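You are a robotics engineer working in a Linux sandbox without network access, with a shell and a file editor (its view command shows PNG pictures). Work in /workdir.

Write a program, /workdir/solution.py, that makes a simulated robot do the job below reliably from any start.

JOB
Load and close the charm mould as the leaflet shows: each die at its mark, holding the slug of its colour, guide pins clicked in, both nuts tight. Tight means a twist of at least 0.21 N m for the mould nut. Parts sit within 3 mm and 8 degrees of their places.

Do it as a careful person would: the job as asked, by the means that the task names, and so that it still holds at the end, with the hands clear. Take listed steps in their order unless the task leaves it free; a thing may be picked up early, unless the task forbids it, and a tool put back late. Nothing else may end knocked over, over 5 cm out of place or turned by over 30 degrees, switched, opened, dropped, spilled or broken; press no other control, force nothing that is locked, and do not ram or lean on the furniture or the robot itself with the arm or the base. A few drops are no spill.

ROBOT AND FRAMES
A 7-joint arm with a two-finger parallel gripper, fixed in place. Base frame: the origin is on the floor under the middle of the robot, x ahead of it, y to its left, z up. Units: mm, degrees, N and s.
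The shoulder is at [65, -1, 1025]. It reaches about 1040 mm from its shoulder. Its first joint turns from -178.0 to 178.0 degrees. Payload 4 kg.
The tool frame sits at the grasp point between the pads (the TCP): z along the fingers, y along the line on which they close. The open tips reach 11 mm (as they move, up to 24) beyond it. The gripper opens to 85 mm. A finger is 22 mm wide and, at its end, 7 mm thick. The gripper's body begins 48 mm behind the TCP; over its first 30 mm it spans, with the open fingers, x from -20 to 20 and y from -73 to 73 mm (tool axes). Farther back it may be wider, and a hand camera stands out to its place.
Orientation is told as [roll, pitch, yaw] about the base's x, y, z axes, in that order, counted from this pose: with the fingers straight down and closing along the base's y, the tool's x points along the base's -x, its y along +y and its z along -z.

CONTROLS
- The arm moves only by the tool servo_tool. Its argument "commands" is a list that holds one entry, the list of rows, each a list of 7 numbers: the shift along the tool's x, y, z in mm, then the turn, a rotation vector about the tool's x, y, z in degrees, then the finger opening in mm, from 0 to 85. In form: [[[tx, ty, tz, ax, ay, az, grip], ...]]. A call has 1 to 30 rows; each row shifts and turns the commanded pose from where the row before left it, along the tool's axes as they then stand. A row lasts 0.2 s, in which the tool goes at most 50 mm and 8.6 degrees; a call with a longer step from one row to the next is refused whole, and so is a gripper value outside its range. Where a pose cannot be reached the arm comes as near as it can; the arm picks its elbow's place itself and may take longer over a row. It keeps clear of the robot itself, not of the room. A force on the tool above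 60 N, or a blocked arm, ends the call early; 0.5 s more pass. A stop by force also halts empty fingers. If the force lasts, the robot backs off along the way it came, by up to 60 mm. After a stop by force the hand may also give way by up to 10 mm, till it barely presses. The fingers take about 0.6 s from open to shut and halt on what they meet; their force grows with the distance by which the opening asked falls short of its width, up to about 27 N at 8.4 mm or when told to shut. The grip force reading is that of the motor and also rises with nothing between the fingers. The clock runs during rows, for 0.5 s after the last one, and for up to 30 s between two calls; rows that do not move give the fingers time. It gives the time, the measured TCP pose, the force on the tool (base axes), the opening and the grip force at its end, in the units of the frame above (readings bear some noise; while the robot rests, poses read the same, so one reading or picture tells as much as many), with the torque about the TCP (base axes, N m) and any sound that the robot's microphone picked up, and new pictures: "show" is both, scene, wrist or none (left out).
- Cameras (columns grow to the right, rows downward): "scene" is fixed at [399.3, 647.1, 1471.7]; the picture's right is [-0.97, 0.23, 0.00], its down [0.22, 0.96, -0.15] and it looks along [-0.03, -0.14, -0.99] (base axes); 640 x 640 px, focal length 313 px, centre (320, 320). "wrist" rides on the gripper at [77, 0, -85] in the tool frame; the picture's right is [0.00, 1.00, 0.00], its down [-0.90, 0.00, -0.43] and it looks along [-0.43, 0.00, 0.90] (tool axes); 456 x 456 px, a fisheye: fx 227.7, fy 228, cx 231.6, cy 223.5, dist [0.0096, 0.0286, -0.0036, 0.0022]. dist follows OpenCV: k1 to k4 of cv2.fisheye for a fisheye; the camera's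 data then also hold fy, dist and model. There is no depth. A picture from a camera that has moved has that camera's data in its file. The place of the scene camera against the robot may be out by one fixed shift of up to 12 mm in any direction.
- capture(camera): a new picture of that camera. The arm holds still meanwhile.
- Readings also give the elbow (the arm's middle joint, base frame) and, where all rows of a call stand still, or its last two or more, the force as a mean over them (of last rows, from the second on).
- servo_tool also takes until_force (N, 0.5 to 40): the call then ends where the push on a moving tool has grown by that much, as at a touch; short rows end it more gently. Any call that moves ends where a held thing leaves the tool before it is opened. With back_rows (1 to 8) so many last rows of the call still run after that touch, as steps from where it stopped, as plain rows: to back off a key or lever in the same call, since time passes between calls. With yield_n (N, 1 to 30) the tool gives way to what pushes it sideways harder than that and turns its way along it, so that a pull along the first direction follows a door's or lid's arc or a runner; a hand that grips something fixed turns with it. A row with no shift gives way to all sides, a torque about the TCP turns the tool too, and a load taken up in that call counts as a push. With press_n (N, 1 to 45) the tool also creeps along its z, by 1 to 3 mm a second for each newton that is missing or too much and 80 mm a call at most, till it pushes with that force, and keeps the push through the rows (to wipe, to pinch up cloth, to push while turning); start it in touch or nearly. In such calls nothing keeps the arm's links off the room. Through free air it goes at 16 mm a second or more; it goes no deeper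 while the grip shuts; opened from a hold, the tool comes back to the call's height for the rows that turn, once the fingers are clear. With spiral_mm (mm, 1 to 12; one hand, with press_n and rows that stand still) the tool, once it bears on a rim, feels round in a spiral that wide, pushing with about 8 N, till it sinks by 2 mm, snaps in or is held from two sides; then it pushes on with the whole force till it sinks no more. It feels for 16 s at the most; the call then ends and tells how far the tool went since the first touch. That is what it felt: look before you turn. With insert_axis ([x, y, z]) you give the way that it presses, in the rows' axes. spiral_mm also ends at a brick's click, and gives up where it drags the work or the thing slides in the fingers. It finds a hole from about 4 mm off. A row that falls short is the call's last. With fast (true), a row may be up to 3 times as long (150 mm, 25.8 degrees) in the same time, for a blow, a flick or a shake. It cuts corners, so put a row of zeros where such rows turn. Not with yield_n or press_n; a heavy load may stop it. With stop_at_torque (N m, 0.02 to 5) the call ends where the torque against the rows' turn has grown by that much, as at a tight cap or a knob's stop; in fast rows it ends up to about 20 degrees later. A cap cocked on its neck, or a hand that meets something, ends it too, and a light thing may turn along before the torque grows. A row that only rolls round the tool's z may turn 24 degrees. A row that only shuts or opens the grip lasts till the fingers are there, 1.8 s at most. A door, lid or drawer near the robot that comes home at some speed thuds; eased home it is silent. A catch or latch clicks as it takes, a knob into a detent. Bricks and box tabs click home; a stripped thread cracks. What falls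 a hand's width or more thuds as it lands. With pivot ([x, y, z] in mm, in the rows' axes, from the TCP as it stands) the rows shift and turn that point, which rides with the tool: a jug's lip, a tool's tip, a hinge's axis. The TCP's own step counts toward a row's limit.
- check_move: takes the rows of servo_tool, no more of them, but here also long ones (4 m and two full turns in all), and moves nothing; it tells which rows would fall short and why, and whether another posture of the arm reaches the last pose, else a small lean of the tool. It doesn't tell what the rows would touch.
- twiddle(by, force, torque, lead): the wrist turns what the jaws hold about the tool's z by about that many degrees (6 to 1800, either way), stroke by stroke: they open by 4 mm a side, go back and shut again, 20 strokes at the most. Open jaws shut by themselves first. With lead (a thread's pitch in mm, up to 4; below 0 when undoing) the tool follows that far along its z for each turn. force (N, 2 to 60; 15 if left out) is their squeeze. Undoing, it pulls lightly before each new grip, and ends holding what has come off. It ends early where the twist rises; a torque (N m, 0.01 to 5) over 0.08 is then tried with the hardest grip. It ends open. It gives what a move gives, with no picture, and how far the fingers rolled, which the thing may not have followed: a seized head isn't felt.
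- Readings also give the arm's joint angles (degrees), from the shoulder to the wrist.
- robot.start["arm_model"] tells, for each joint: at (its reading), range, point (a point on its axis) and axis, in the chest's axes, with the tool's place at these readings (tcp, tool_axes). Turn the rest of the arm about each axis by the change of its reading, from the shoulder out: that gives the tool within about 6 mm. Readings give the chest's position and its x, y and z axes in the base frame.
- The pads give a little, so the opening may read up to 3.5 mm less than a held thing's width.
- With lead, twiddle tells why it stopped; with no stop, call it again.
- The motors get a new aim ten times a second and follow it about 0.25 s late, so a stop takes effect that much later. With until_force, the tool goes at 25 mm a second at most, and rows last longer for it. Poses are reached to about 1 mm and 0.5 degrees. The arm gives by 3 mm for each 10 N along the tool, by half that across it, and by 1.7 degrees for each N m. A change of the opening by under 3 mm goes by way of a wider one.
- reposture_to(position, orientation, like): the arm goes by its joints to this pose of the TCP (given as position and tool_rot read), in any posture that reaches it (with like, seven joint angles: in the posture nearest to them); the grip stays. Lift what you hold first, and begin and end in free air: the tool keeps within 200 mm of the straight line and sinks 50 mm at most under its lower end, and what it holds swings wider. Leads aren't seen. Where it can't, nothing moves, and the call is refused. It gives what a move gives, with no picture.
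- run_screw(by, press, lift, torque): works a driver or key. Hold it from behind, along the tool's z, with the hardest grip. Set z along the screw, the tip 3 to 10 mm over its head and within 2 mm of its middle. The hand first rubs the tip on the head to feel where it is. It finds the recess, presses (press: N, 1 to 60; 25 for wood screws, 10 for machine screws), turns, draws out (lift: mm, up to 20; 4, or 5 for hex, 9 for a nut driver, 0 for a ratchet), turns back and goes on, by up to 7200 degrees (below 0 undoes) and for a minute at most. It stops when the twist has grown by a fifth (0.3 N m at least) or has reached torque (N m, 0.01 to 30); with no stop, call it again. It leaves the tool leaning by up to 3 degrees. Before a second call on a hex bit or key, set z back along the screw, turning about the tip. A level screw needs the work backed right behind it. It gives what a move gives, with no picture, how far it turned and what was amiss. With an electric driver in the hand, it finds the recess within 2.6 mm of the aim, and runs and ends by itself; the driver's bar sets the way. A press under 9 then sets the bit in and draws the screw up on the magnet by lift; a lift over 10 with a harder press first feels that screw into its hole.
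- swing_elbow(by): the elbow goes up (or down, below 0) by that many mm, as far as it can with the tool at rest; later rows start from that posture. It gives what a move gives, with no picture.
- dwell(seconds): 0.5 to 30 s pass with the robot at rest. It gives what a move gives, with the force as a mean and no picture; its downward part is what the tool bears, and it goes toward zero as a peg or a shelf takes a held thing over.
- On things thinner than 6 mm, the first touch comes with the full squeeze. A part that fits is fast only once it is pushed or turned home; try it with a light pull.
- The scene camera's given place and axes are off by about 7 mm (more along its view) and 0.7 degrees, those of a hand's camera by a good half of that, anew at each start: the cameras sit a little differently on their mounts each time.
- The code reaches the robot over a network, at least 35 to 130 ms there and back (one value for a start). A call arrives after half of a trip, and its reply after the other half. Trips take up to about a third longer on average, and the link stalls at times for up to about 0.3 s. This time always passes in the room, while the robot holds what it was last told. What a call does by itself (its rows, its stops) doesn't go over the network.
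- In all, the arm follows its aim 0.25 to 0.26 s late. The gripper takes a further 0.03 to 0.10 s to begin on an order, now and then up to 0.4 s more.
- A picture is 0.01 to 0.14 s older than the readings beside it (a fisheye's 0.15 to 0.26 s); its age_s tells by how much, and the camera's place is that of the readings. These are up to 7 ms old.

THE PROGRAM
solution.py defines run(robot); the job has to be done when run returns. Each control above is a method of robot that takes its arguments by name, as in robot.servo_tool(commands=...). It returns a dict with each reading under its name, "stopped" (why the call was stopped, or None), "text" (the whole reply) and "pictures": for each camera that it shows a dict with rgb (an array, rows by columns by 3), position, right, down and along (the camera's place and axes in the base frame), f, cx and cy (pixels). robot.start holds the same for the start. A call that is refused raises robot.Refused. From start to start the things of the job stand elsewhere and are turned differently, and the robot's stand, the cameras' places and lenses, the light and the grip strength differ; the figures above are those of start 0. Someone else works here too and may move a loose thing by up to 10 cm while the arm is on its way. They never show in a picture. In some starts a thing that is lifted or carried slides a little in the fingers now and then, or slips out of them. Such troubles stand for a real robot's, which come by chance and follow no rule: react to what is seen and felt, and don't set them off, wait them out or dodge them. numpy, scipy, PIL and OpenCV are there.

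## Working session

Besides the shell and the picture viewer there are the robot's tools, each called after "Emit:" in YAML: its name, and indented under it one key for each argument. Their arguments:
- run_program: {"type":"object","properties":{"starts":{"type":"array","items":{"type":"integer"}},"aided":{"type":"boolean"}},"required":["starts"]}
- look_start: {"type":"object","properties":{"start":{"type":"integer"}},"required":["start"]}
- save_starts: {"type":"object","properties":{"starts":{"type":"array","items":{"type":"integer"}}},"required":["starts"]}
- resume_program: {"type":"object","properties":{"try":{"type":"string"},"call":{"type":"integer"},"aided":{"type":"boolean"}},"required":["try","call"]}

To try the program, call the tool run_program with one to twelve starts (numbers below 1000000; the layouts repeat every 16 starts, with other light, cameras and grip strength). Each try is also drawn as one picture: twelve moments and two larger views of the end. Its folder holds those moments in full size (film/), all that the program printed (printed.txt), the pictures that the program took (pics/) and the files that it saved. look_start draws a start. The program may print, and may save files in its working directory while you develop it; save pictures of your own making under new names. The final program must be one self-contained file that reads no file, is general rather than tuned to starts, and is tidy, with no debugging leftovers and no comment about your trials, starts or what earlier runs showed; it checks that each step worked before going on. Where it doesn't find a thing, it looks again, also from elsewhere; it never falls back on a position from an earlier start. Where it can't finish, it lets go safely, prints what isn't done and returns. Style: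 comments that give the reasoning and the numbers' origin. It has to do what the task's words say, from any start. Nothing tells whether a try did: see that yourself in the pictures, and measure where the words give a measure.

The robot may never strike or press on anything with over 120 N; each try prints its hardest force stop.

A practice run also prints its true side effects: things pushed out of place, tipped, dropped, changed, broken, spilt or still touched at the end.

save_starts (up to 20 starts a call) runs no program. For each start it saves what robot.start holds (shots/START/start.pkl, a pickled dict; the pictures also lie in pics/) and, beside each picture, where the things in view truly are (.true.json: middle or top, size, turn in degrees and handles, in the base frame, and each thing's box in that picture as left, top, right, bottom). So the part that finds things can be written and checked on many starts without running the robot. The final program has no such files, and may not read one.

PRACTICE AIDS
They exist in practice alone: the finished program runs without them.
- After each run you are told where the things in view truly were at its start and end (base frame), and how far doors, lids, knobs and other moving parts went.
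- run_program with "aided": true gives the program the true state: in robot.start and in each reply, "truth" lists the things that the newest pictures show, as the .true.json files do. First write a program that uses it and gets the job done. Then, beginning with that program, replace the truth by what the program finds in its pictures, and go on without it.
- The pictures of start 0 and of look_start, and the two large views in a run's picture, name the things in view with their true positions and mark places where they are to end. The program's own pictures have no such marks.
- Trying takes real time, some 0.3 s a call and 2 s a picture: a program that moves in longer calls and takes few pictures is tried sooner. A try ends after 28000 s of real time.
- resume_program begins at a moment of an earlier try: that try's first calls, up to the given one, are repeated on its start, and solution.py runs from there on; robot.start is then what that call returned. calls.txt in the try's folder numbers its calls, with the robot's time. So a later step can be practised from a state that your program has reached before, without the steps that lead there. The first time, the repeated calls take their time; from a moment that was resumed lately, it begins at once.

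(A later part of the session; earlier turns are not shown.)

```bash
cd /workdir/runs; for s in 124 134 118 141 130 113; do echo == $s; grep -h "^PROBE\|^END" 021_start$s/dbg.txt | cut -c1-900; done
```

```text
== 124
END die[-71, -1, 3]t0 slu[-72, 0, 17]t0 die[-24, 0, 3]t0 slu[-25, 1, 17]t0 die[24, 0, 3]t0 slu[24, 1, 17]t0 die[72, 0, 3]t0 slu[71, 0, 17]t0 pla[1, 0, 39]t0 col[-112, -17, 37]t0 col[111, 17, 38]t180 pin[109, -20, 20]t1 nut[-112, -17, 47]t0 pin[-108, 20, 19]t0 nut[112, 16, 48]t0
PROBE 0 lean 0 [5: 36 15 w27.8 z1 l4 b-0.1] [8: 33 24 w27.8 z0 l1 b-0.1] [10: 16 20 w27.8 z0 l3 b-0.1] [12: 19 18 w27.8 z-0 l1 b-0.0] [15: 17 15 w27.7 z-1 l1 b-0.1] [18: 12 8 w27.7 z0 l3 b-0.1] [22: 3 -3 w27.2 z0 l2 b-0.1] [28: -9 -12 w26.4 z0 l1 b-0.2] [32: 6 7 w26.1 z-0 l3 b-0.3] [38: 40 10 w26.1 z-1 l2 b-2.1]
PROBE 0 lean 0 [5: 15 11 w28.1 z-2 l1 b-0.1] [10: 22 13 w28.1 z-4 l0 b-0.3] [12: 19 14 w28.1 z-0 l3 b-0.3] [15: 16 14 w28.1 z-0 l3 b-0.2] [20: 8 11 w27.7 z-1 l2 b-0.1] [25: 4 -4 w27.4 z-2 l1 b0.0] [30: -8 -11 w26.3 z-0 l1 b0.0] [35: 12 15 w26.2 z0 l2 b-0.1] [40: 20 21 w26.2 z-0 l2 b-0.2] [42: 23 15 w26.2 z0 l2 b-0.2] [45: 26 11 w26.2 z-2 l1 b-0.2] [48: 20 22 w26.2 z-1 l3 b-0.2] [50: 24 24 w26.2 z0 l3 b-0.2] [52: 31 18 w26.2 z-1 l4 b-0.2] [55: 29 25 w26.2 z-0 l5 b-0.2] [58: 24 25 w26.2 z0 l3 b-0.2] [60: 30 23 w26.2 z-0 l4 b-0.3]
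PROBE 5 lean 0 [5: 45 22 w27.6 z6 l1 b-0.1] [8: 23 28 w27.6 z5 l0 b-0.1] [10: 23 32 w28.2 z4 l2 b-0.2] [12: 33 10 w28.2 z4 l1 b-0.1] [15: 21 14 w28.2 z5 l2 b-0.1] [18: 20 3 w28.2 z4 l3 b-0.1] [22: 9 8 w27.8 z4 l1 b-0.3] [28: -5 -0 w27.1 z4 l1 b-0.2] [32: -9 -11 w26.1 z3 l3 b-0.2] [38: 48 27 w25.7 z5 l1 b-0.4] [40: 28 29 w25.7 z2 l3 b-1.2] [42: -1 27 w25.7 z3 l3 b-3.7]
PROBE 5 lean 0 [5: 10 9 w27.5 z6 l5 b-0.2] [10: -1 -8 w26.9 z5 l2 b-0.1] [15: -1 -6 w26.0 z2 l1 b-0.1] [20: 34 19 w26.0 z4 l4 b-0.1] [22: 22 24 w26.0 z4 l2 b-0.1] [25: 30 24 w26.0 z4 l1 b-0.2] [28: 34 19 w26.0 z3 l1 b-0.1] [30: 38 24 w26.0 z6 l3 b-0.1] [32: 33 27 w26.0 z2 l1 b-0.1] [35: 39 24 w26.0 z4 l1 b-0.2] [38: 48 37 w26.0 z4 l2 b-0.2] [40: 32 24 w26.0 z3 l2 b-0.1] [42: 35 28 w26.0 z2 l3 b-0.1] [45: 44 30 w26.4 z3 l2 b-0.1] [48: 53 37 w26.4 z7 l2 b-0.1] [50: 51 43 w26.4 z5 l1 b-0.1] [52: 50 34 w26.4 z5 l2 b-0.1] [55: 60 37 w26.4 z7 l1 b-0.1] [58: 52 51 w26.4 z4 l2 b-0.1] [60: 55 40 w26.8 z5 l1 b-0.1]
PROBE 0 lean 0 [5: 46 40 w27.2 z2 l1 b-0.1] [8: 34 45 w27.2 z2 l2 b-0.1] [10: 28 30 w27.2 z1 l4 b-0.1] [12: 41 28 w27.2 z4 l2 b-0.1] [15: 22 9 w28.1 z2 l3 b-0.1] [18: 28 23 w28.1 z0 l3 b-0.1] [20: 24 23 w28.1 z3 l4 b-0.1] [22: 9 19 w28.1 z0 l5 b-0.1] [28: -11 5 w27.7 z-0 l1 b-0.1] [32: -3 -23 w27.1 z1 l1 b-0.2] [38: -17 -33 w26.6 z1 l3 b-0.2] [42: 40 9 w26.2 z0 l3 b-0.3] [45: 54 58 w26.4 z0 l1 b-0.4] [48: 51 24 w26.8 z-2 l1 b-0.3] [50: 53 26 w26.8 z-5 l2 b-0.3] [52: 36 37 w27.4 z0 l4 b-0.1] [55: 35 40 w27.6 z-1 l3 b-0.2] [58: 42 28 w27.6 z-3 l2 b-0.1] [60: 18 38 w27.6 z0 l4 b-0.1]
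PROBE 0 lean 0 [5: -17 -16 w26.2 z2 l1 b-0.1] [10: 22 19 w25.9 z2 l1 b-0.0] [12: 43 30 w25.9 z-0 l2 b-0.1] [15: 45 35 w26.2 z1 l1 b-0.3] [18: 43 31 w26.8 z0 l2 b-0.3] [20: 50 34 w26.8 z3 l4 b-0.2] [22: 40 28 w27.0 z1 l1 b-0.2] [25: 22 30 w27.9 z-4 l2 b-0.2] [28: 40 25 w27.9 z-4 l2 b-0.2] [30: 28 30 w27.9 z-5 l1 b-0.2] [32: 30 14 w28.0 z-4 l1 b-0.2] [35: 27 13 w28.0 z-2 l1 b-0.2] [38: 16 17 w28.0 z-5 l2 b-0.1] [40: 17 3 w28.0 z-4 l3 b-0.1] [45: 4 3 w27.8 z-2 l2 b-0.1] [50: -6 -1 w27.1 z-3 l5 b-0.1] [55: -15 -12 w26.6 z-2 l3 b-0.1] [60: 39 25 w26.2 z-1 l4 b-0.2]
PROBE 5 lean 0 [5: 49 44 w27.0 z7 l1 b-0.1] [8: 32 26 w27.3 z6 l1 b-0.1] [10: 46 45 w27.3 z6 l3 b-0.1] [12: 41 34 w27.4 z7 l2 b-0.1] [15: 38 22 w27.4 z6 l2 b-0.1] [18: 31 11 w28.0 z4 l1 b-0.1] [20: 28 1 w28.0 z5 l2 b-0.1] [25: 18 -2 w28.0 z3 l1 b-0.1] [30: -1 -18 w27.4 z3 l1 b-0.1] [35: -1 -22 w27.3 z5 l1 b-0.2] [40: -26 -24 w26.2 z2 l1 b-0.3] [45: 47 49 w26.1 z3 l2 b-0.4] [48: 69 48 w26.5 z3 l2 b-0.4] [50: 53 16 w26.8 z2 l2 b-0.4] [52: 47 48 w26.8 z1 l1 b-0.2] [55: 41 12 w27.3 z0 l2 b-0.2] [58: 41 34 w27.8 z3 l1 b-0.1] [60: 19 35 w27.8 z2 l2 b-0.2]
PROBE 5 lean 0 [5: -3 -4 w27.0 z7 l2 b-0.1] [10: -13 -9 w26.4 z6 l2 b-0.1] [15: 39 24 w25.7 z5 l2 b-0.2] [18: 50 53 w26.0 z2 l1 b-0.2] [20: 48 43 w26.0 z3 l1 b-0.2] [22: 49 27 w26.8 z4 l4 b-0.2] [25: 50 27 w27.3 z4 l2 b-0.1] [28: 34 21 w27.3 z2 l1 b-0.2] [30: 35 37 w27.6 z3 l0 b-0.2] [32: 40 20 w27.6 z5 l1 b-0.1] [35: 31 17 w27.9 z3 l1 b-0.1] [38: 24 12 w27.9 z4 l0 b-0.1] [40: 21 10 w27.9 z5 l1 b-0.1] [42: 14 14 w27.9 z3 l2 b-0.1] [48: 5 3 w27.7 z3 l0 b-0.1] [52: -5 -11 w27.1 z4 l0 b-0.1] [58: -14 -17 w26.4 z4 l1 b-0.1] [62: 31 21 w25.9 z0 l2 b-0.1]
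== 134
END die[-72, -1, 3]t0 slu[-72, 0, 17]t0 die[-24, 0, 3]t0 slu[-23, 1, 17]t0 die[24, 0, 3]t0 slu[25, 0, 17]t0 die[72, 1, 3]t0 slu[72, 1, 17]t0 pla[0, 0, 39]t0 col[-111, -18, 37]t0 col[111, 18, 37]t0 pin[108, -20, 20]t0 nut[-112, -18, 47]t0 pin[-108, 19, 19]t0 nut[111, 17, 48]t0
PROBE 0 lean 0 [5: 14 16 w28.2 z1 l4 b0.1] [8: 10 9 w27.6 z1 l3 b0.0] [12: 6 6 w27.1 z-0 l4 b-0.0] [18: -8 -11 w27.0 z-0 l3 b-0.2] [22: 21 21 w26.0 z0 l4 b-0.2] [25: 35 28 w26.0 z1 l4 b-0.3] [28: 49 49 w26.2 z1 l4 b-0.3] [30: 43 39 w27.0 z-1 l3 b0.1] [32: 38 24 w27.3 z0 l4 b0.1] [35: 40 34 w27.3 z1 l3 b-0.0] [38: 38 28 w27.4 z0 l2 b-0.4] [40: 33 27 w27.4 z0 l3 b-0.2] [42: 22 27 w28.0 z-0 l3 b-0.0] [45: 26 13 w28.0 z-1 l4 b-0.2] [48: 23 12 w28.0 z0 l4 b-0.1] [50: 24 7 w28.0 z0 l2 b-0.1] [52: 13 9 w28.0 z-0 l4 b-0.2] [58: -1 6 w27.3 z-0 l3 b-0.2] [62: -5 -3 w26.9 z1 l2 b-0.4]
PROBE 0 lean 0 [5: 8 3 w27.0 z-0 l2 b-0.1] [10: -5 -3 w26.9 z0 l3 b-0.2] [15: 29 18 w26.0 z1 l3 b-0.3] [18: 32 28 w26.0 z0 l3 b-0.4] [20: 41 30 w26.0 z1 l2 b-0.5] [22: 44 27 w26.0 z0 l1 b-0.4] [25: 42 28 w26.0 z-1 l2 b-0.5] [28: 42 33 w26.0 z-0 l2 b-0.5] [30: 48 42 w26.0 z0 l4 b-0.5] [32: 44 38 w26.0 z0 l4 b-0.5] [35: 44 35 w26.2 z1 l4 b-0.5] [38: 46 33 w26.2 z0 l3 b-0.6] [40: 39 35 w26.8 z1 l4 b-0.6] [42: 40 28 w27.0 z-1 l4 b-0.6] [45: 32 26 w27.0 z-1 l4 b-0.7] [48: 32 22 w27.7 z1 l5 b-0.7] [50: 30 20 w27.7 z0 l3 b-0.7] [52: 26 25 w28.3 z-0 l3 b-0.7] [55: 23 18 w28.3 z-1 l4 b-0.7] [58: 24 17 w28.3 z-1 l5 b-0.7] [60: 13 16 w28.3 z0 l3 b-0.7]
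PROBE 5 lean 0 [5: 16 9 w28.1 z6 l3 b0.1] [10: 13 1 w27.6 z6 l3 b0.1] [15: -3 -7 w27.1 z6 l4 b-0.0] [20: -9 -14 w26.8 z5 l2 b-0.1] [25: 25 20 w26.0 z5 l3 b-0.0] [28: 44 36 w26.0 z5 l1 b-0.3] [30: 53 32 w26.3 z4 l4 b-0.1] [32: 38 31 w26.6 z3 l4 b-0.2] [35: 38 34 w26.6 z3 l3 b-0.1] [38: 39 35 w27.0 z2 l4 b-0.1] [40: 25 20 w27.5 z2 l4 b-0.2] [42: 29 19 w27.5 z2 l2 b-0.3] [45: 32 33 w27.5 z2 l2 b-0.3] [48: 23 24 w27.7 z3 l3 b-0.3] [50: 16 10 w27.7 z3 l3 b-0.3] [55: 17 14 w27.6 z3 l3 b-0.4] [58: 4 8 w27.6 z2 l2 b-0.5] [62: 7 4 w27.5 z3 l2 b-0.5]
PROBE 5 lean 0 [5: 31 17 w27.8 z7 l1 b-0.1] [8: 31 18 w27.8 z7 l2 b-0.1] [10: 22 17 w28.0 z4 l1 b-0.1] [12: 13 17 w28.0 z5 l2 b-0.1] [18: 15 12 w28.0 z5 l3 b-0.1] [22: 2 -0 w27.5 z3 l3 b-0.1] [28: 1 -0 w26.9 z3 l2 b-0.1] [32: -11 -1 w26.2 z4 l3 b-0.1] [38: 35 34 w26.2 z2 l2 b-0.2] [40: 46 34 w26.2 z4 l2 b-0.3] [42: 42 27 w26.5 z2 l3 b-0.3] [45: 34 30 w26.7 z3 l3 b-0.3] [48: 34 28 w27.2 z3 l3 b-0.4] [50: 32 27 w27.2 z3 l3 b-0.4] [52: 30 27 w27.9 z2 l3 b-0.4] [55: 25 20 w27.9 z2 l2 b-0.4] [58: 32 28 w27.9 z3 l3 b-0.4] [60: 19 17 w28.1 z2 l2 b-0.4]
PROBE 0 lean 0 [5: 18 16 w28.0 z0 l3 b0.1] [8: 23 9 w28.0 z0 l4 b0.1] [10: 18 13 w28.0 z-1 l3 b0.1] [12: 12 8 w27.6 z-0 l2 b0.0] [18: -8 -10 w27.3 z-0 l3 b-0.0] [22: -5 -16 w26.3 z0 l4 b0.1] [28: 25 29 w25.8 z1 l3 b0.1] [30: 53 34 w25.8 z0 l3 b0.1] [32: 53 42 w26.5 z0 l5 b-0.4] [35: 41 40 w26.7 z1 l3 b-0.4] [38: 34 26 w27.0 z1 l5 b-0.4] [40: 42 21 w27.0 z-1 l5 b-0.5] [42: 26 16 w27.5 z0 l4 b-0.6] [45: 30 32 w27.5 z-0 l4 b-0.5] [48: 27 16 w27.9 z0 l4 b-0.5] [50: 18 23 w27.9 z0 l4 b-0.6] [52: 25 12 w27.9 z1 l4 b-0.5] [55: 20 9 w27.9 z1 l4 b-0.5] [60: 13 -5 w27.6 z0 l3 b-0.6]
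PROBE 0 lean 0 [5: 34 22 w27.0 z-1 l2 b-0.1] [8: 34 30 w27.6 z1 l0 b-0.1] [10: 26 24 w27.6 z-0 l1 b-0.1] [12: 29 15 w27.6 z1 l1 b-0.1] [15: 21 16 w27.9 z-0 l1 b-0.2] [18: 23 21 w27.9 z-0 l0 b-0.1] [20: 16 23 w27.9 z0 l0 b-0.1] [22: 12 9 w27.9 z0 l0 b-0.1] [28: 4 -1 w27.8 z0 l1 b-0.1] [32: -2 -6 w27.2 z1 l3 b-0.1] [38: -9 -14 w26.3 z-0 l3 b0.0] [42: 38 27 w26.0 z-1 l3 b-0.3] [45: 44 29 w26.3 z0 l3 b-0.4] [48: 44 30 w26.3 z-0 l5 b-0.5] [50: 36 17 w26.8 z0 l3 b-0.6] [52: 32 26 w26.9 z1 l4 b-0.6] [55: 32 29 w26.9 z0 l4 b-0.6] [58: 37 25 w27.5 z-0 l4 b-0.6] [60: 34 24 w27.5 z0 l4 b-0.7]
PROBE 5 lean 0 [5: 20 16 w27.9 z7 l2 b0.1] [8: 16 19 w27.9 z5 l1 b0.0] [10: 15 12 w27.9 z5 l2 b0.0] [15: 11 11 w27.5 z4 l3 b0.0] [20: 6 -5 w27.1 z4 l1 b-0.1] [25: -8 -13 w26.3 z3 l2 b0.1] [30: 31 27 w25.6 z2 l3 b0.1] [32: 49 47 w25.8 z4 l3 b-0.1] [35: 36 32 w25.8 z2 l4 b-1.9] [38: 26 38 w26.4 z3 l2 b-4.2]
PROBE 5 lean 0 [5: 41 18 w26.0 z7 l1 b-0.1] [8: 39 39 w26.3 z7 l1 b-0.2] [10: 35 31 w27.0 z6 l1 b-0.2] [12: 38 30 w27.0 z5 l1 b-0.1] [15: 28 22 w27.5 z4 l1 b-0.2] [18: 33 29 w27.5 z4 l0 b-0.1] [20: 24 19 w27.7 z4 l1 b-0.2] [22: 25 25 w27.7 z2 l3 b-0.2] [25: 30 15 w27.7 z4 l1 b-0.2] [28: 20 20 w28.1 z4 l1 b-0.2] [30: 16 20 w28.1 z4 l1 b-0.1] [32: 18 6 w27.5 z5 l1 b-0.2] [38: -0 -1 w27.5 z3 l3 b-0.2] [42: 2 -8 w26.5 z3 l2 b-0.1] [48: -5 -13 w26.3 z3 l2 b-0.1] [52: 35 37 w26.1 z3 l4 b-0.2] [55: 50 40 w26.1 z3 l4 b-0.4] [58: 41 40 w26.5 z4 l2 b-0.4] [60: 38 22 w26.8 z2 l2 b-0.4]
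== 118
END die[-71, 0, 3]t0 slu[-72, 1, 17]t0 die[-23, 1, 3]t0 slu[-23, 1, 17]t0 die[24, 0, 3]t0 slu[23, 0, 17]t0 die[72, 0, 3]t0 slu[71, 0, 17]t0 pla[0, 0, 39]t0 col[-112, -17, 37]t0 col[112, 18, 37]t0 pin[108, -20, 20]t0 nut[-112, -17, 47]t0 pin[-107, 20, 19]t0 nut[112, 17, 48]t0
PROBE 0 lean 0 [5: 11 9 w27.5 z0 l2 b-0.0] [10: -8 -8 w26.9 z2 l2 b0.0] [15: -10 -21 w26.2 z3 l2 b0.1] [20: 43 30 w25.9 z2 l3 b0.0] [22: 60 45 w26.2 z1 l2 b0.1] [25: 55 56 w27.1 z-0 l1 b0.1] [28: 44 41 w27.1 z0 l1 b-0.3] [30: 52 46 w27.5 z1 l0 b-0.4] [32: 46 38 w27.5 z0 l0 b-0.3] [35: 45 39 w27.5 z-0 l0 b-0.3] [38: 32 29 w27.5 z-0 l1 b-0.3] [40: 38 27 w28.1 z-0 l1 b-0.3] [42: 27 33 w28.1 z0 l0 b-0.5] [45: 23 19 w28.1 z-0 l2 b-0.5] [48: 19 19 w28.1 z0 l1 b-0.6] [50: 13 2 w27.5 z-1 l3 b-0.5] [55: 5 4 w27.3 z-0 l1 b-0.3] [60: -6 -8 w26.8 z1 l1 b-0.3]
PROBE 0 lean 0 [5: -5 -4 w26.7 z0 l1 b-0.4] [10: -6 -8 w26.2 z2 l0 b-0.3] [15: 37 23 w26.2 z4 l3 b-0.4] [18: 36 25 w26.2 z3 l1 b-0.5] [20: 39 29 w26.2 z3 l2 b-0.5] [22: 36 28 w26.2 z2 l2 b-0.5] [25: 43 31 w26.2 z3 l4 b-0.5] [28: 39 28 w26.2 z3 l1 b-0.5] [30: 39 29 w26.2 z2 l4 b-0.4] [32: 49 38 w26.2 z3 l2 b-0.4] [35: 44 34 w26.2 z3 l1 b-0.4] [38: 39 37 w26.2 z1 l2 b-0.5] [40: 48 35 w26.5 z2 l3 b-0.5] [42: 50 40 w26.5 z2 l2 b-0.5] [45: 47 41 w26.5 z3 l3 b-0.5] [48: 57 43 w26.5 z3 l2 b-0.4] [50: 49 37 w26.5 z1 l2 b-0.6] [52: 55 42 w26.5 z3 l1 b-0.6] [55: 44 37 w27.1 z2 l1 b-0.6] [58: 39 38 w27.1 z3 l1 b-0.6] [60: 40 34 w27.6 z3 l0 b-0.6]
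PROBE 5 lean 0 [5: -5 -5 w27.6 z19 l8 b-0.0] [10: -5 -13 w27.6 z17 l6 b0.0] [15: -18 -18 w26.6 z16 l7 b-0.0] [20: 13 -2 w25.9 z12 l6 b0.0] [25: 46 37 w26.3 z10 l5 b0.2] [28: 55 47 w26.3 z11 l6 b0.1] [30: 34 33 w27.1 z10 l6 b0.0] [32: 43 37 w27.4 z10 l6 b-0.0] [35: 44 26 w27.4 z10 l5 b0.1] [38: 35 22 w27.4 z9 l6 b-0.1] [40: 36 28 w27.4 z10 l7 b-0.1] [42: 28 21 w27.4 z8 l5 b0.0] [45: 22 20 w27.9 z8 l5 b-0.1] [48: 23 12 w27.5 z7 l4 b0.0] [50: 16 11 w27.5 z6 l2 b-0.1] [55: 2 -8 w27.2 z6 l4 b-0.1] [60: -3 -5 w26.9 z5 l3 b0.0]
PROBE 5 lean 0 [5: 42 33 w25.9 z14 l5 b-0.0] [8: 50 44 w26.2 z14 l4 b0.0] [10: 48 38 w26.6 z14 l5 b0.0] [12: 40 33 w27.1 z14 l4 b0.0] [15: 42 33 w27.1 z12 l3 b0.0] [18: 34 32 w27.5 z11 l4 b0.0] [20: 32 25 w27.5 z10 l1 b0.0] [22: 33 28 w28.1 z9 l1 b-0.1] [25: 31 23 w28.1 z11 l2 b-0.0] [28: 23 18 w28.1 z10 l3 b-0.1] [30: 21 15 w28.1 z10 l2 b-0.1] [32: 18 10 w28.1 z10 l3 b-0.1] [38: 5 2 w27.4 z9 l2 b-0.0] [42: -8 -8 w26.7 z9 l1 b-0.0] [48: 2 -5 w25.9 z8 l4 b-0.1] [52: 51 44 w25.9 z7 l1 b-0.1] [55: 57 46 w26.5 z6 l2 b-0.4] [58: 50 38 w26.5 z7 l3 b-0.6] [60: 46 38 w26.8 z7 l3 b-0.6]
PROBE 0 lean 0 [5: 15 18 w27.9 z0 l1 b-0.1] [8: 17 16 w27.6 z-0 l1 b-0.1] [10: 8 9 w27.6 z0 l1 b-0.1] [15: -5 -11 w26.6 z-0 l1 b-0.0] [20: -6 -9 w26.0 z-0 l1 b-0.1] [25: 48 42 w26.0 z0 l3 b0.0] [28: 58 53 w26.4 z1 l4 b-0.1] [30: 61 35 w26.6 z2 l3 b-0.2] [32: 46 47 w27.2 z-1 l3 b-0.2] [35: 42 33 w27.2 z1 l3 b-0.4] [38: 40 30 w27.6 z0 l1 b-0.3] [40: 32 27 w27.6 z-1 l2 b-0.1] [42: 38 28 w28.2 z-0 l0 b-0.2] [45: 28 24 w28.2 z-0 l3 b-0.3] [48: 21 11 w28.2 z-0 l4 b-0.3] [50: 23 15 w28.2 z0 l3 b-0.2] [52: 13 17 w27.5 z0 l1 b-0.2] [58: 1 -3 w27.1 z1 l2 b-0.1] [62: -6 -9 w26.8 z0 l4 b-0.1]
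PROBE 0 lean 0 [5: -10 -7 w26.1 z-0 l0 b-0.4] [10: 46 30 w26.1 z0 l1 b-0.5] [12: 53 48 w26.3 z-0 l1 b-0.6] [15: 49 50 w26.8 z1 l0 b-0.6] [18: 46 24 w26.8 z2 l1 b-0.7] [20: 49 24 w27.1 z-0 l1 b-0.8] [22: 46 25 w27.1 z1 l1 b-0.8] [25: 43 41 w27.6 z0 l1 b-0.8] [28: 30 29 w27.6 z1 l1 b-0.9] [30: 40 14 w27.7 z0 l0 b-0.9] [32: 21 21 w27.7 z1 l1 b-0.9] [35: 30 12 w27.7 z0 l0 b-0.8] [38: 17 8 w27.7 z-1 l0 b-0.8] [42: 13 -2 w27.7 z3 l1 b-0.9] [48: -3 -9 w27.3 z2 l1 b-1.0] [52: -18 -15 w26.2 z-0 l3 b-0.9] [58: 30 29 w25.8 z1 l5 b-0.9] [60: 52 41 w25.8 z0 l3 b-0.9]
PROBE 5 lean 0 [5: 17 7 w28.0 z17 l2 b-0.1] [10: 4 -3 w27.6 z15 l2 b-0.2] [15: -6 -9 w27.2 z13 l2 b-0.1] [20: -15 -14 w26.3 z11 l2 b-0.1] [25: 37 26 w26.3 z11 l1 b-0.1] [28: 53 42 w26.3 z10 l1 b-0.1] [30: 60 54 w26.4 z10 l1 b-0.2] [32: 54 54 w26.8 z11 l0 b-0.2] [35: 46 40 w27.3 z8 l1 b0.0] [38: 36 30 w27.3 z9 l2 b-0.2] [40: 32 32 w27.6 z6 l2 b-0.3] [42: 38 26 w27.6 z8 l0 b-0.4] [45: 35 27 w28.0 z10 l0 b-0.3] [48: 22 16 w28.0 z6 l1 b-0.2] [50: 24 21 w28.0 z7 l1 b-0.2] [52: 11 12 w27.5 z7 l0 b-0.2] [58: 11 4 w27.5 z6 l1 b-0.2] [62: -14 -9 w26.8 z4 l1 b-0.2]
PROBE 5 lean 0 [5: -7 -7 w26.9 z13 l3 b-0.2] [10: -5 -5 w25.7 z12 l2 b-0.2] [15: 46 38 w25.7 z12 l2 b-0.3] [18: 49 29 w26.5 z10 l0 b-0.3] [20: 51 46 w26.8 z12 l1 b-0.4] [22: 40 30 w27.4 z11 l1 b-0.4] [25: 38 38 w27.4 z11 l0 b-0.4] [28: 43 41 w27.7 z9 l3 b-0.4] [30: 33 26 w27.7 z9 l2 b-0.4] [32: 30 20 w27.7 z10 l2 b-0.5] [35: 26 26 w28.1 z8 l3 b-0.4] [38: 26 24 w28.1 z10 l1 b-0.4] [40: 23 22 w28.1 z8 l2 b-0.4] [42: 15 8 w27.9 z7 l3 b-0.5] [48: -3 -3 w27.9 z7 l3 b-0.4] [52: -2 -8 w26.9 z7 l1 b-0.4] [58: -10 -8 w26.2 z6 l3 b-0.5] [62: 47 38 w26.2 z5 l2 b-0.5]
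== 141
END die[-72, -1, 3]t0 slu[-73, 0, 17]t0 die[-23, 0, 3]t0 slu[-24, 1, 17]t0 die[23, 0, 3]t0 slu[24, -1, 17]t0 die[72, 0, 3]t0 slu[73, 0, 16]t0 pla[1, -1, 39]t0 col[-111, -18, 38]t0 col[113, 18, 36]t0 pin[-108, 19, 20]t1 nut[-112, -19, 49]t0 pin[108, -20, 19]t0 nut[112, 17, 47]t0
PROBE 0 lean 30 [5: -6 -9 w27.7 z0 l3 b-0.0] [10: -12 -8 w26.8 z1 l4 b-0.1] [15: -17 4 w25.9 z-4 l2 b-0.0] [20: 22 22 w25.9 z-4 l1 b0.2] [22: 29 31 w26.4 z-2 l0 b0.0] [25: 27 20 w26.9 z-3 l3 b0.0] [28: 26 23 w27.2 z-1 l2 b-0.1] [30: 29 18 w27.7 z-1 l3 b-0.1] [32: 21 21 w27.7 z-1 l3 b-0.1] [35: 26 12 w27.7 z-0 l2 b-0.1] [38: 15 13 w28.2 z-1 l3 b-0.3] [42: 19 12 w28.2 z-2 l3 b-0.3] [45: 20 9 w28.0 z-2 l4 b-0.3]
PROBE 0 lean 0 [5: -8 -0 w26.1 z0 l2 b0.2] [10: 31 21 w26.1 z0 l5 b0.1] [12: 26 22 w26.3 z0 l4 b0.1] [15: 28 18 w27.0 z0 l3 b0.1] [18: 23 17 w27.3 z-0 l4 b0.1] [20: 21 18 w27.3 z1 l5 b-0.0] [22: 18 13 w27.7 z0 l3 b-0.0] [25: 20 17 w27.7 z0 l3 b-0.1] [28: 15 10 w28.1 z-2 l2 b-0.1] [32: 12 11 w28.1 z-3 l3 b-0.2] [38: 6 6 w27.5 z-3 l4 b-0.3] [42: 2 2 w27.5 z-1 l5 b-0.0] [48: -3 -8 w26.9 z-1 l3 b-0.0] [52: -6 -4 w26.0 z-0 l3 b0.0] [58: 24 19 w26.3 z-1 l3 b-0.1] [60: 24 21 w26.3 z-2 l2 b-0.1]
PROBE 5 lean 30 [5: -5 -5 w27.6 z5 l3 b-0.0] [10: -10 -18 w26.8 z4 l2 b0.0] [15: -14 -21 w26.1 z3 l2 b-0.0] [20: 29 17 w26.1 z5 l3 b-0.0] [22: 37 23 w26.5 z6 l3 b0.0] [25: 24 16 w26.8 z3 l3 b0.1] [28: 32 18 w27.1 z4 l0 b0.0] [30: 30 12 w27.1 z3 l1 b0.2] [32: 27 18 w27.4 z5 l0 b0.2] [35: 21 17 w27.4 z3 l0 b0.1] [38: 24 11 w27.4 z3 l1 b-0.0] [40: 20 18 w27.4 z5 l1 b-0.0] [42: 16 6 w27.4 z4 l1 b-0.1] [48: 3 2 w27.4 z3 l1 b-0.1]
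PROBE 5 lean 0 [5: -8 -15 w26.7 z6 l5 b0.2] [10: 15 8 w25.9 z5 l5 b0.2] [15: 28 21 w26.1 z6 l5 b0.1] [18: 23 18 w26.9 z5 l3 b0.1] [20: 25 17 w27.3 z5 l6 b0.1] [22: 17 18 w27.3 z5 l4 b-0.0] [25: 22 20 w27.8 z5 l6 b-0.0] [28: 24 11 w27.8 z4 l5 b-0.1] [30: 18 15 w27.8 z5 l4 b-0.1] [32: 8 12 w28.2 z4 l3 b-0.2] [38: 13 13 w28.2 z3 l3 b-0.3] [42: 4 5 w27.7 z3 l4 b0.0] [48: 0 -4 w26.9 z3 l1 b0.2] [52: -9 -10 w26.5 z4 l3 b0.1] [58: 24 10 w25.4 z4 l2 b-0.0] [60: 36 24 w25.9 z2 l2 b-0.1]
PROBE 0 lean 30 [5: 6 2 w27.8 z0 l1 b0.0] [10: 4 -10 w27.0 z-2 l4 b-0.1] [15: -6 -23 w26.4 z-0 l2 b-0.1] [20: 12 26 w25.9 z0 l2 b-0.1] [22: 37 34 w26.4 z1 l2 b-0.2] [25: 26 26 w26.6 z0 l3 b-0.2] [28: 31 31 w26.6 z0 l3 b-0.2] [30: 24 20 w27.0 z0 l2 b-0.3] [32: 21 26 w27.2 z0 l4 b-0.3] [35: 18 25 w27.2 z0 l4 b-0.3] [38: 20 15 w27.2 z-0 l3 b-0.5] [40: 18 16 w28.0 z-0 l4 b-0.5] [42: 12 13 w28.0 z-1 l2 b-0.5] [48: 8 9 w27.5 z-0 l3 b-0.4]
PROBE 0 lean 0 [5: -12 -4 w27.0 z0 l5 b0.2] [10: -6 -18 w26.4 z2 l5 b0.2] [15: 27 23 w26.0 z2 l6 b0.1] [18: 27 25 w26.3 z2 l5 b0.1] [20: 28 21 w26.6 z1 l5 b0.1] [22: 20 21 w26.6 z2 l4 b-0.0] [25: 29 22 w27.1 z1 l6 b-0.0] [28: 27 20 w27.6 z2 l4 b-0.1] [30: 18 14 w27.6 z2 l6 b-0.1] [32: 18 13 w27.6 z0 l7 b-0.1] [35: 22 11 w28.0 z1 l6 b-0.1] [38: 16 13 w28.0 z1 l5 b-0.2] [42: 14 11 w28.0 z0 l5 b-0.3] [48: -6 3 w27.6 z1 l4 b-0.0] [52: 0 -2 w27.4 z2 l3 b0.1] [58: -8 -13 w26.3 z3 l3 b0.0] [62: 25 24 w25.7 z1 l2 b-0.0]
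PROBE 5 lean 30 [5: 0 2 w27.5 z5 l2 b0.2] [10: -7 -1 w27.6 z4 l1 b0.1] [15: -12 -10 w26.1 z4 l2 b0.1] [20: 32 23 w26.0 z4 l1 b0.2] [22: 33 23 w26.0 z4 l1 b0.2] [25: 33 23 w26.5 z3 l1 b0.2] [28: 29 26 w26.5 z4 l2 b0.1] [30: 25 26 w27.1 z3 l3 b-0.0] [32: 23 16 w27.1 z3 l1 b-0.1] [35: 18 12 w27.5 z4 l1 b-0.0] [38: 2 4 w27.5 z5 l3 b-0.1] [42: 5 5 w27.5 z4 l1 b-0.0] [48: 2 7 w27.5 z3 l2 b-0.0]
PROBE 5 lean 0 [5: -9 -12 w27.3 z14 l3 b0.4] [10: -10 -8 w26.4 z10 l3 b0.3] [15: 16 7 w26.2 z7 l2 b0.2] [20: 29 23 w26.5 z8 l4 b0.2] [22: 30 22 w27.2 z8 l4 b0.1] [25: 25 17 w27.2 z6 l4 b0.1] [28: 19 12 w27.1 z7 l5 b0.1] [30: 23 17 w27.8 z6 l3 b0.1] [32: 21 17 w27.8 z7 l5 b0.0] [35: 24 18 w27.8 z6 l5 b-0.1] [38: 16 13 w27.8 z6 l5 b0.0] [42: 11 9 w27.8 z5 l3 b-0.2] [48: 2 6 w27.8 z4 l4 b0.2] [52: 3 -7 w27.3 z5 l4 b0.2] [58: -8 -5 w26.5 z3 l0 b0.2] [62: 20 17 w25.7 z4 l1 b0.2]
== 130
END die[-73, -1, 2]t0 die[-25, -1, 2]t0 die[23, 0, 2]t0 die[71, 1, 2]t0 pla[-1, 1, 39]t0 pin[-109, 20, 19]t0 nut[-113, -18, 47]t0 pin[108, -19, 19]t1 nut[111, 18, 47]t0
PROBE 0 lean 30 [5: 5 17 w25.8 z-0 l2 b-0.2] [10: 55 40 w25.8 z1 l1 b-0.3] [12: 56 37 w26.3 z0 l1 b-0.2] [15: 54 46 w26.8 z2 l1 b-0.3] [18: 47 28 w27.0 z-0 l2 b-0.2] [20: 42 25 w27.0 z-0 l2 b-0.1] [22: 43 20 w27.2 z0 l1 b-0.1] [25: 37 22 w27.2 z0 l1 b-0.2] [28: 30 22 w27.2 z0 l4 b-0.2] [30: 22 18 w28.2 z-1 l1 b-0.2] [32: 16 13 w28.2 z0 l2 b0.1] [38: 12 14 w27.6 z-0 l3 b0.1] [42: -1 -5 w27.1 z-0 l4 b-0.0] [48: -3 -4 w26.9 z-0 l2 b-0.0]
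PROBE 0 lean 0 [5: 6 2 w27.6 z2 l4 b0.3] [10: -0 -8 w27.3 z0 l3 b0.3] [15: -10 -12 w26.4 z1 l5 b0.2] [20: 25 23 w25.8 z-0 l4 b0.1] [22: 35 23 w25.8 z-1 l3 b-0.0] [25: 40 20 w25.8 z1 l4 b0.0] [28: 32 27 w25.8 z0 l2 b0.0] [30: 38 26 w25.8 z0 l1 b-0.0] [32: 34 26 w25.8 z-1 l2 b-0.1] [35: 30 23 w25.8 z-0 l1 b0.0] [38: 49 28 w25.8 z1 l1 b-0.0] [40: 49 29 w25.8 z-1 l2 b0.0] [42: 43 27 w25.8 z-1 l1 b-0.0] [45: 46 38 w25.8 z-1 l2 b-0.0] [48: 50 32 w25.8 z0 l4 b-0.0] [50: 53 47 w26.2 z-0 l4 b0.0] [52: 47 40 w26.2 z-2 l3 b0.0] [55: 38 33 w26.2 z0 l3 b0.0] [58: 47 44 w26.2 z0 l3 b0.0] [60: 50 42 w26.7 z0 l2 b0.0]
PROBE 5 lean 30 [5: -10 -22 w26.4 z5 l4 b-0.2] [10: 33 34 w25.5 z5 l3 b-0.3] [12: 61 50 w25.9 z6 l3 b-0.3] [15: 65 48 w26.0 z4 l1 b-0.3] [18: 38 37 w26.9 z3 l1 b-0.2] [20: 49 24 w27.0 z4 l1 b-0.1] [22: 34 27 w27.0 z4 l2 b-0.1] [25: 39 20 w27.5 z2 l3 b-0.0] [28: 31 14 w27.5 z3 l3 b0.2] [30: 13 11 w27.5 z4 l2 b0.4] [35: 21 24 w28.1 z4 l0 b0.3] [38: 9 1 w27.8 z4 l1 b0.1] [42: -5 -12 w27.8 z4 l2 b-0.2] [48: -5 4 w27.1 z3 l3 b-0.3]
PROBE 5 lean 0 [5: -11 -15 w26.5 z6 l5 b0.3] [10: 27 22 w26.2 z6 l6 b0.2] [12: 50 37 w26.2 z6 l6 b0.2] [15: 46 52 w26.4 z6 l5 b0.2] [18: 58 40 w26.4 z7 l6 b0.1] [20: 49 29 w26.7 z7 l6 b0.1] [22: 42 29 w27.3 z5 l4 b0.1] [25: 38 27 w27.3 z7 l6 b0.1] [28: 39 15 w27.3 z4 l4 b0.1] [30: 33 21 w27.3 z3 l3 b0.1] [32: 23 18 w27.9 z3 l4 b0.0] [35: 31 15 w27.9 z3 l4 b0.0] [38: 24 15 w27.9 z3 l3 b0.1] [40: 21 9 w27.9 z4 l4 b0.0] [42: 13 13 w27.6 z3 l4 b0.0] [48: 6 -9 w27.0 z1 l3 b0.1] [52: -10 -20 w27.0 z2 l3 b0.1] [58: 8 6 w26.1 z1 l1 b0.1] [62: 58 43 w26.1 z3 l3 b0.1]
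PROBE 0 lean 30 [5: -26 -15 w27.0 z-0 l2 b-0.2] [10: -17 -7 w25.9 z-0 l3 b-0.3] [15: 57 37 w26.2 z0 l5 b-0.2] [18: 37 29 w26.9 z0 l5 b-0.2] [20: 45 36 w26.9 z-0 l3 b-0.1] [22: 35 35 w26.9 z1 l5 b-0.1] [25: 42 25 w27.7 z1 l4 b-0.2] [28: 24 21 w27.7 z-0 l3 b-0.3] [30: 22 29 w27.7 z-1 l5 b-0.3] [32: 30 16 w27.9 z-0 l5 b-0.2] [35: 27 20 w27.9 z1 l2 b-0.4] [38: 25 9 w27.9 z-0 l3 b-0.3] [40: 6 7 w27.8 z0 l4 b-0.4] [45: 12 -3 w27.1 z1 l4 b-0.3]
PROBE 0 lean 0 [5: -2 -5 w27.0 z3 l2 b0.2] [10: -19 -24 w26.3 z-1 l2 b0.1] [15: 28 18 w26.1 z2 l1 b0.2] [18: 45 21 w26.1 z0 l1 b0.1] [20: 43 48 w26.5 z1 l3 b0.0] [22: 42 31 w27.0 z-0 l1 b0.0] [25: 43 42 w27.3 z0 l1 b-0.0] [28: 35 41 w27.3 z0 l1 b-0.1] [30: 38 26 w27.5 z1 l1 b0.0] [32: 35 20 w27.5 z-2 l0 b0.0] [35: 37 23 w27.5 z-1 l1 b-0.0] [38: 27 21 w27.8 z-0 l2 b-0.0] [40: 24 4 w27.8 z1 l2 b-0.1] [45: 20 12 w27.8 z0 l3 b0.1] [48: 9 6 w27.9 z0 l3 b0.1] [52: 2 -24 w27.2 z0 l3 b0.1] [58: -5 -13 w26.5 z0 l4 b0.1] [62: 19 18 w25.9 z-1 l3 b0.2]
PROBE 5 lean 30 [5: -9 -12 w26.7 z5 l2 b-0.2] [10: 16 -11 w25.9 z5 l2 b-0.3] [15: 41 7 w25.9 z3 l6 b-0.3] [18: 53 56 w26.5 z3 l7 b-0.2] [20: 36 28 w26.7 z2 l6 b-0.2] [22: 45 38 w27.1 z4 l3 b-0.1] [25: 42 36 w27.1 z3 l4 b0.1] [28: 45 21 w27.8 z4 l3 b0.2] [30: 21 27 w27.8 z4 l2 b0.4] [32: 23 34 w27.8 z3 l3 b0.9] [35: 22 14 w28.0 z2 l3 b0.6] [38: 22 7 w28.0 z2 l3 b0.4] [42: -3 -0 w27.8 z2 l2 b0.4] [48: -4 -9 w27.0 z2 l3 b0.2]
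PROBE 5 lean 0 [5: 8 -4 w27.6 z5 l2 b0.2] [10: -5 -12 w26.9 z6 l3 b0.2] [15: -18 -7 w26.3 z7 l2 b0.2] [20: 38 41 w26.3 z3 l0 b0.0] [22: 55 49 w26.3 z4 l1 b0.0] [25: 55 35 w26.9 z3 l2 b-0.0] [28: 48 28 w26.9 z4 l1 b-0.0] [30: 40 34 w27.3 z3 l0 b-0.0] [32: 47 32 w27.8 z3 l0 b-0.0] [35: 35 26 w27.8 z3 l1 b-0.1] [38: 36 29 w27.8 z2 l2 b-0.0] [40: 30 23 w27.8 z1 l3 b0.1] [42: 15 17 w27.6 z2 l2 b-0.0] [45: 11 6 w27.6 z2 l1 b-0.1] [50: -2 -8 w27.7 z0 l3 b0.0] [55: -2 -7 w27.1 z0 l2 b0.1] [60: -15 -14 w26.3 z0 l1 b0.1]
== 113
END die[-71, 0, 3]t0 slu[-72, 0, 17]t0 die[-24, 0, 3]t0 slu[-25, 0, 17]t0 die[23, 1, 3]t0 slu[23, 1, 17]t0 die[71, 0, 3]t0 slu[72, 0, 17]t0 pla[-1, 0, 39]t0 col[-112, -18, 37]t0 col[111, 17, 37]t0 pin[108, -20, 20]t0 nut[-112, -18, 47]t0 pin[-108, 19, 19]t1 nut[111, 17, 48]t0
PROBE 0 lean 0 [5: 3 -3 w27.6 z0 l2 b0.1] [10: -3 -13 w26.7 z-1 l2 b0.1] [15: -10 -11 w26.4 z0 l1 b0.1] [20: 37 29 w25.9 z1 l1 b0.1] [22: 39 28 w26.3 z0 l0 b0.0] [25: 34 21 w26.8 z-0 l1 b-0.1] [28: 34 10 w27.1 z1 l1 b-0.1] [30: 27 25 w27.1 z-0 l4 b-0.2] [32: 24 15 w27.9 z0 l3 b-0.2] [35: 27 7 w27.9 z1 l3 b-0.2] [38: 21 27 w27.7 z-0 l3 b-0.2] [40: 17 6 w27.7 z1 l1 b-0.3] [45: 2 -6 w27.7 z-1 l2 b-0.4] [50: 12 -11 w27.4 z-0 l3 b-0.5] [55: 2 -13 w27.1 z0 l0 b-0.5] [60: -16 -8 w26.5 z-1 l1 b-0.4]
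PROBE 0 lean 12 [5: 13 8 w27.9 z-0 l2 b-0.2] [10: 10 2 w27.7 z0 l3 b-0.2] [15: 2 -3 w27.3 z0 l3 b-0.0] [20: -3 -10 w26.8 z0 l2 b-0.1] [25: 9 9 w26.0 z0 l5 b0.0] [30: 24 19 w26.0 z0 l5 b-0.1] [32: 33 22 w26.0 z0 l5 b-0.0] [35: 29 27 w26.0 z0 l3 b0.1] [38: 32 22 w26.0 z-0 l5 b0.2] [40: 34 28 w26.5 z0 l4 b0.1] [42: 29 27 w26.8 z0 l4 b0.1] [45: 27 20 w26.8 z0 l3 b0.2]
PROBE 5 lean 0 [5: 9 2 w27.6 z7 l1 b0.2] [10: -11 -4 w27.1 z7 l2 b0.3] [15: -11 -16 w26.5 z5 l2 b0.2] [20: 26 21 w26.2 z5 l0 b0.1] [22: 36 26 w26.2 z5 l0 b0.1] [25: 34 23 w26.7 z3 l1 b0.0] [28: 31 26 w27.1 z5 l1 b-0.1] [30: 22 21 w27.1 z4 l1 b-0.1] [32: 26 15 w27.7 z5 l3 b-0.2] [35: 27 21 w27.7 z4 l2 b-0.2] [38: 22 19 w28.2 z3 l2 b-0.2] [40: 19 10 w28.2 z3 l3 b-0.3] [45: 14 12 w28.2 z1 l3 b-0.3] [50: 7 6 w27.7 z0 l3 b-0.4] [55: -6 -12 w27.1 z3 l1 b-0.5] [60: -17 -24 w26.4 z1 l1 b-0.4]
PROBE 5 lean 12 [5: 10 9 w27.5 z12 l3 b-0.1] [10: 15 19 w27.5 z10 l1 b-0.1] [12: 19 7 w27.5 z10 l2 b-0.2] [18: 8 11 w27.5 z7 l2 b-0.3] [22: 2 1 w27.5 z7 l2 b-0.2] [28: 1 -1 w27.4 z7 l2 b-0.1] [32: -9 -7 w26.2 z7 l1 b-0.0] [38: 16 15 w25.5 z5 l2 b-0.1] [40: 6 3 w25.5 z5 l2 b0.0] [45: 7 6 w25.5 z5 l4 b0.1]
PROBE 0 lean 0 [5: -3 -8 w27.8 z-4 l1 b0.2] [10: -2 -7 w27.0 z-3 l1 b0.1] [15: -9 -17 w26.3 z-2 l0 b0.1] [20: 27 7 w25.9 z0 l0 b0.0] [22: 46 38 w26.5 z1 l2 b0.0] [25: 31 15 w26.6 z-1 l2 b-0.0] [28: 26 17 w27.1 z-2 l1 b-0.1] [30: 24 9 w27.1 z-1 l1 b-0.1] [32: 21 7 w27.7 z-0 l2 b-0.3] [38: 12 5 w28.2 z2 l3 b-0.2] [42: 10 7 w28.2 z4 l1 b-0.3] [48: 10 -12 w27.6 z2 l2 b-0.4] [52: 5 -5 w27.4 z1 l3 b-0.1] [58: 1 -14 w26.7 z1 l2 b-0.4] [62: -6 -5 w25.9 z-0 l1 b-0.1]
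PROBE 0 lean 12 [5: 23 25 w26.7 z-1 l3 b-0.4] [8: 29 16 w26.5 z1 l2 b-0.4] [10: 28 20 w27.4 z-0 l1 b-0.4] [12: 24 20 w27.4 z0 l1 b-0.6] [15: 22 16 w27.5 z-0 l4 b-0.6] [18: 22 16 w27.5 z-1 l3 b-0.6] [20: 21 14 w28.1 z-1 l4 b-0.5] [22: 19 18 w28.1 z0 l3 b-0.5] [25: 16 15 w28.1 z-0 l2 b-0.5] [28: 11 10 w28.1 z0 l4 b-0.5] [32: 8 5 w27.3 z0 l5 b-0.3] [38: 3 3 w27.2 z-1 l3 b-0.2] [42: -0 -2 w26.4 z0 l4 b-0.1] [48: 26 17 w26.1 z-0 l4 b-0.2]
PROBE 5 lean 0 [5: 4 -6 w27.6 z6 l1 b0.2] [10: 2 -2 w27.3 z6 l1 b0.2] [15: -9 -12 w26.4 z3 l1 b0.2] [20: 26 15 w26.0 z6 l1 b0.1] [22: 33 28 w26.4 z3 l1 b0.1] [25: 33 22 w26.9 z4 l1 b0.1] [28: 35 19 w27.1 z5 l1 b0.0] [30: 21 30 w27.1 z4 l1 b-0.0] [32: 29 20 w27.6 z6 l1 b-0.1] [35: 27 10 w27.6 z4 l1 b-0.1] [38: 18 15 w28.3 z4 l1 b-0.2] [40: 14 6 w28.3 z2 l1 b-0.3] [45: 11 3 w28.3 z4 l0 b-0.4] [50: -6 -9 w27.4 z2 l0 b-0.4] [55: -3 -4 w27.2 z2 l1 b-0.4] [60: -11 -17 w26.1 z4 l1 b-0.4]
PROBE 5 lean 12 [5: 37 26 w26.2 z4 l1 b0.0] [8: 23 24 w26.8 z11 l3 b0.0] [10: 24 22 w26.8 z11 l3 b0.0] [12: 26 15 w27.3 z10 l2 b-0.1] [15: 16 19 w27.3 z8 l3 b-0.1] [18: 22 14 w27.5 z8 l2 b-0.0] [20: 25 15 w27.5 z8 l2 b-0.0] [22: 17 14 w27.5 z8 l1 b0.0] [25: 13 10 w28.1 z7 l1 b0.0] [30: 13 7 w27.3 z6 l1 b0.2] [35: -0 6 w27.3 z5 l1 b0.2] [40: 4 1 w26.9 z5 l0 b0.2] [45: -15 -12 w26.2 z4 l0 b0.4]
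```

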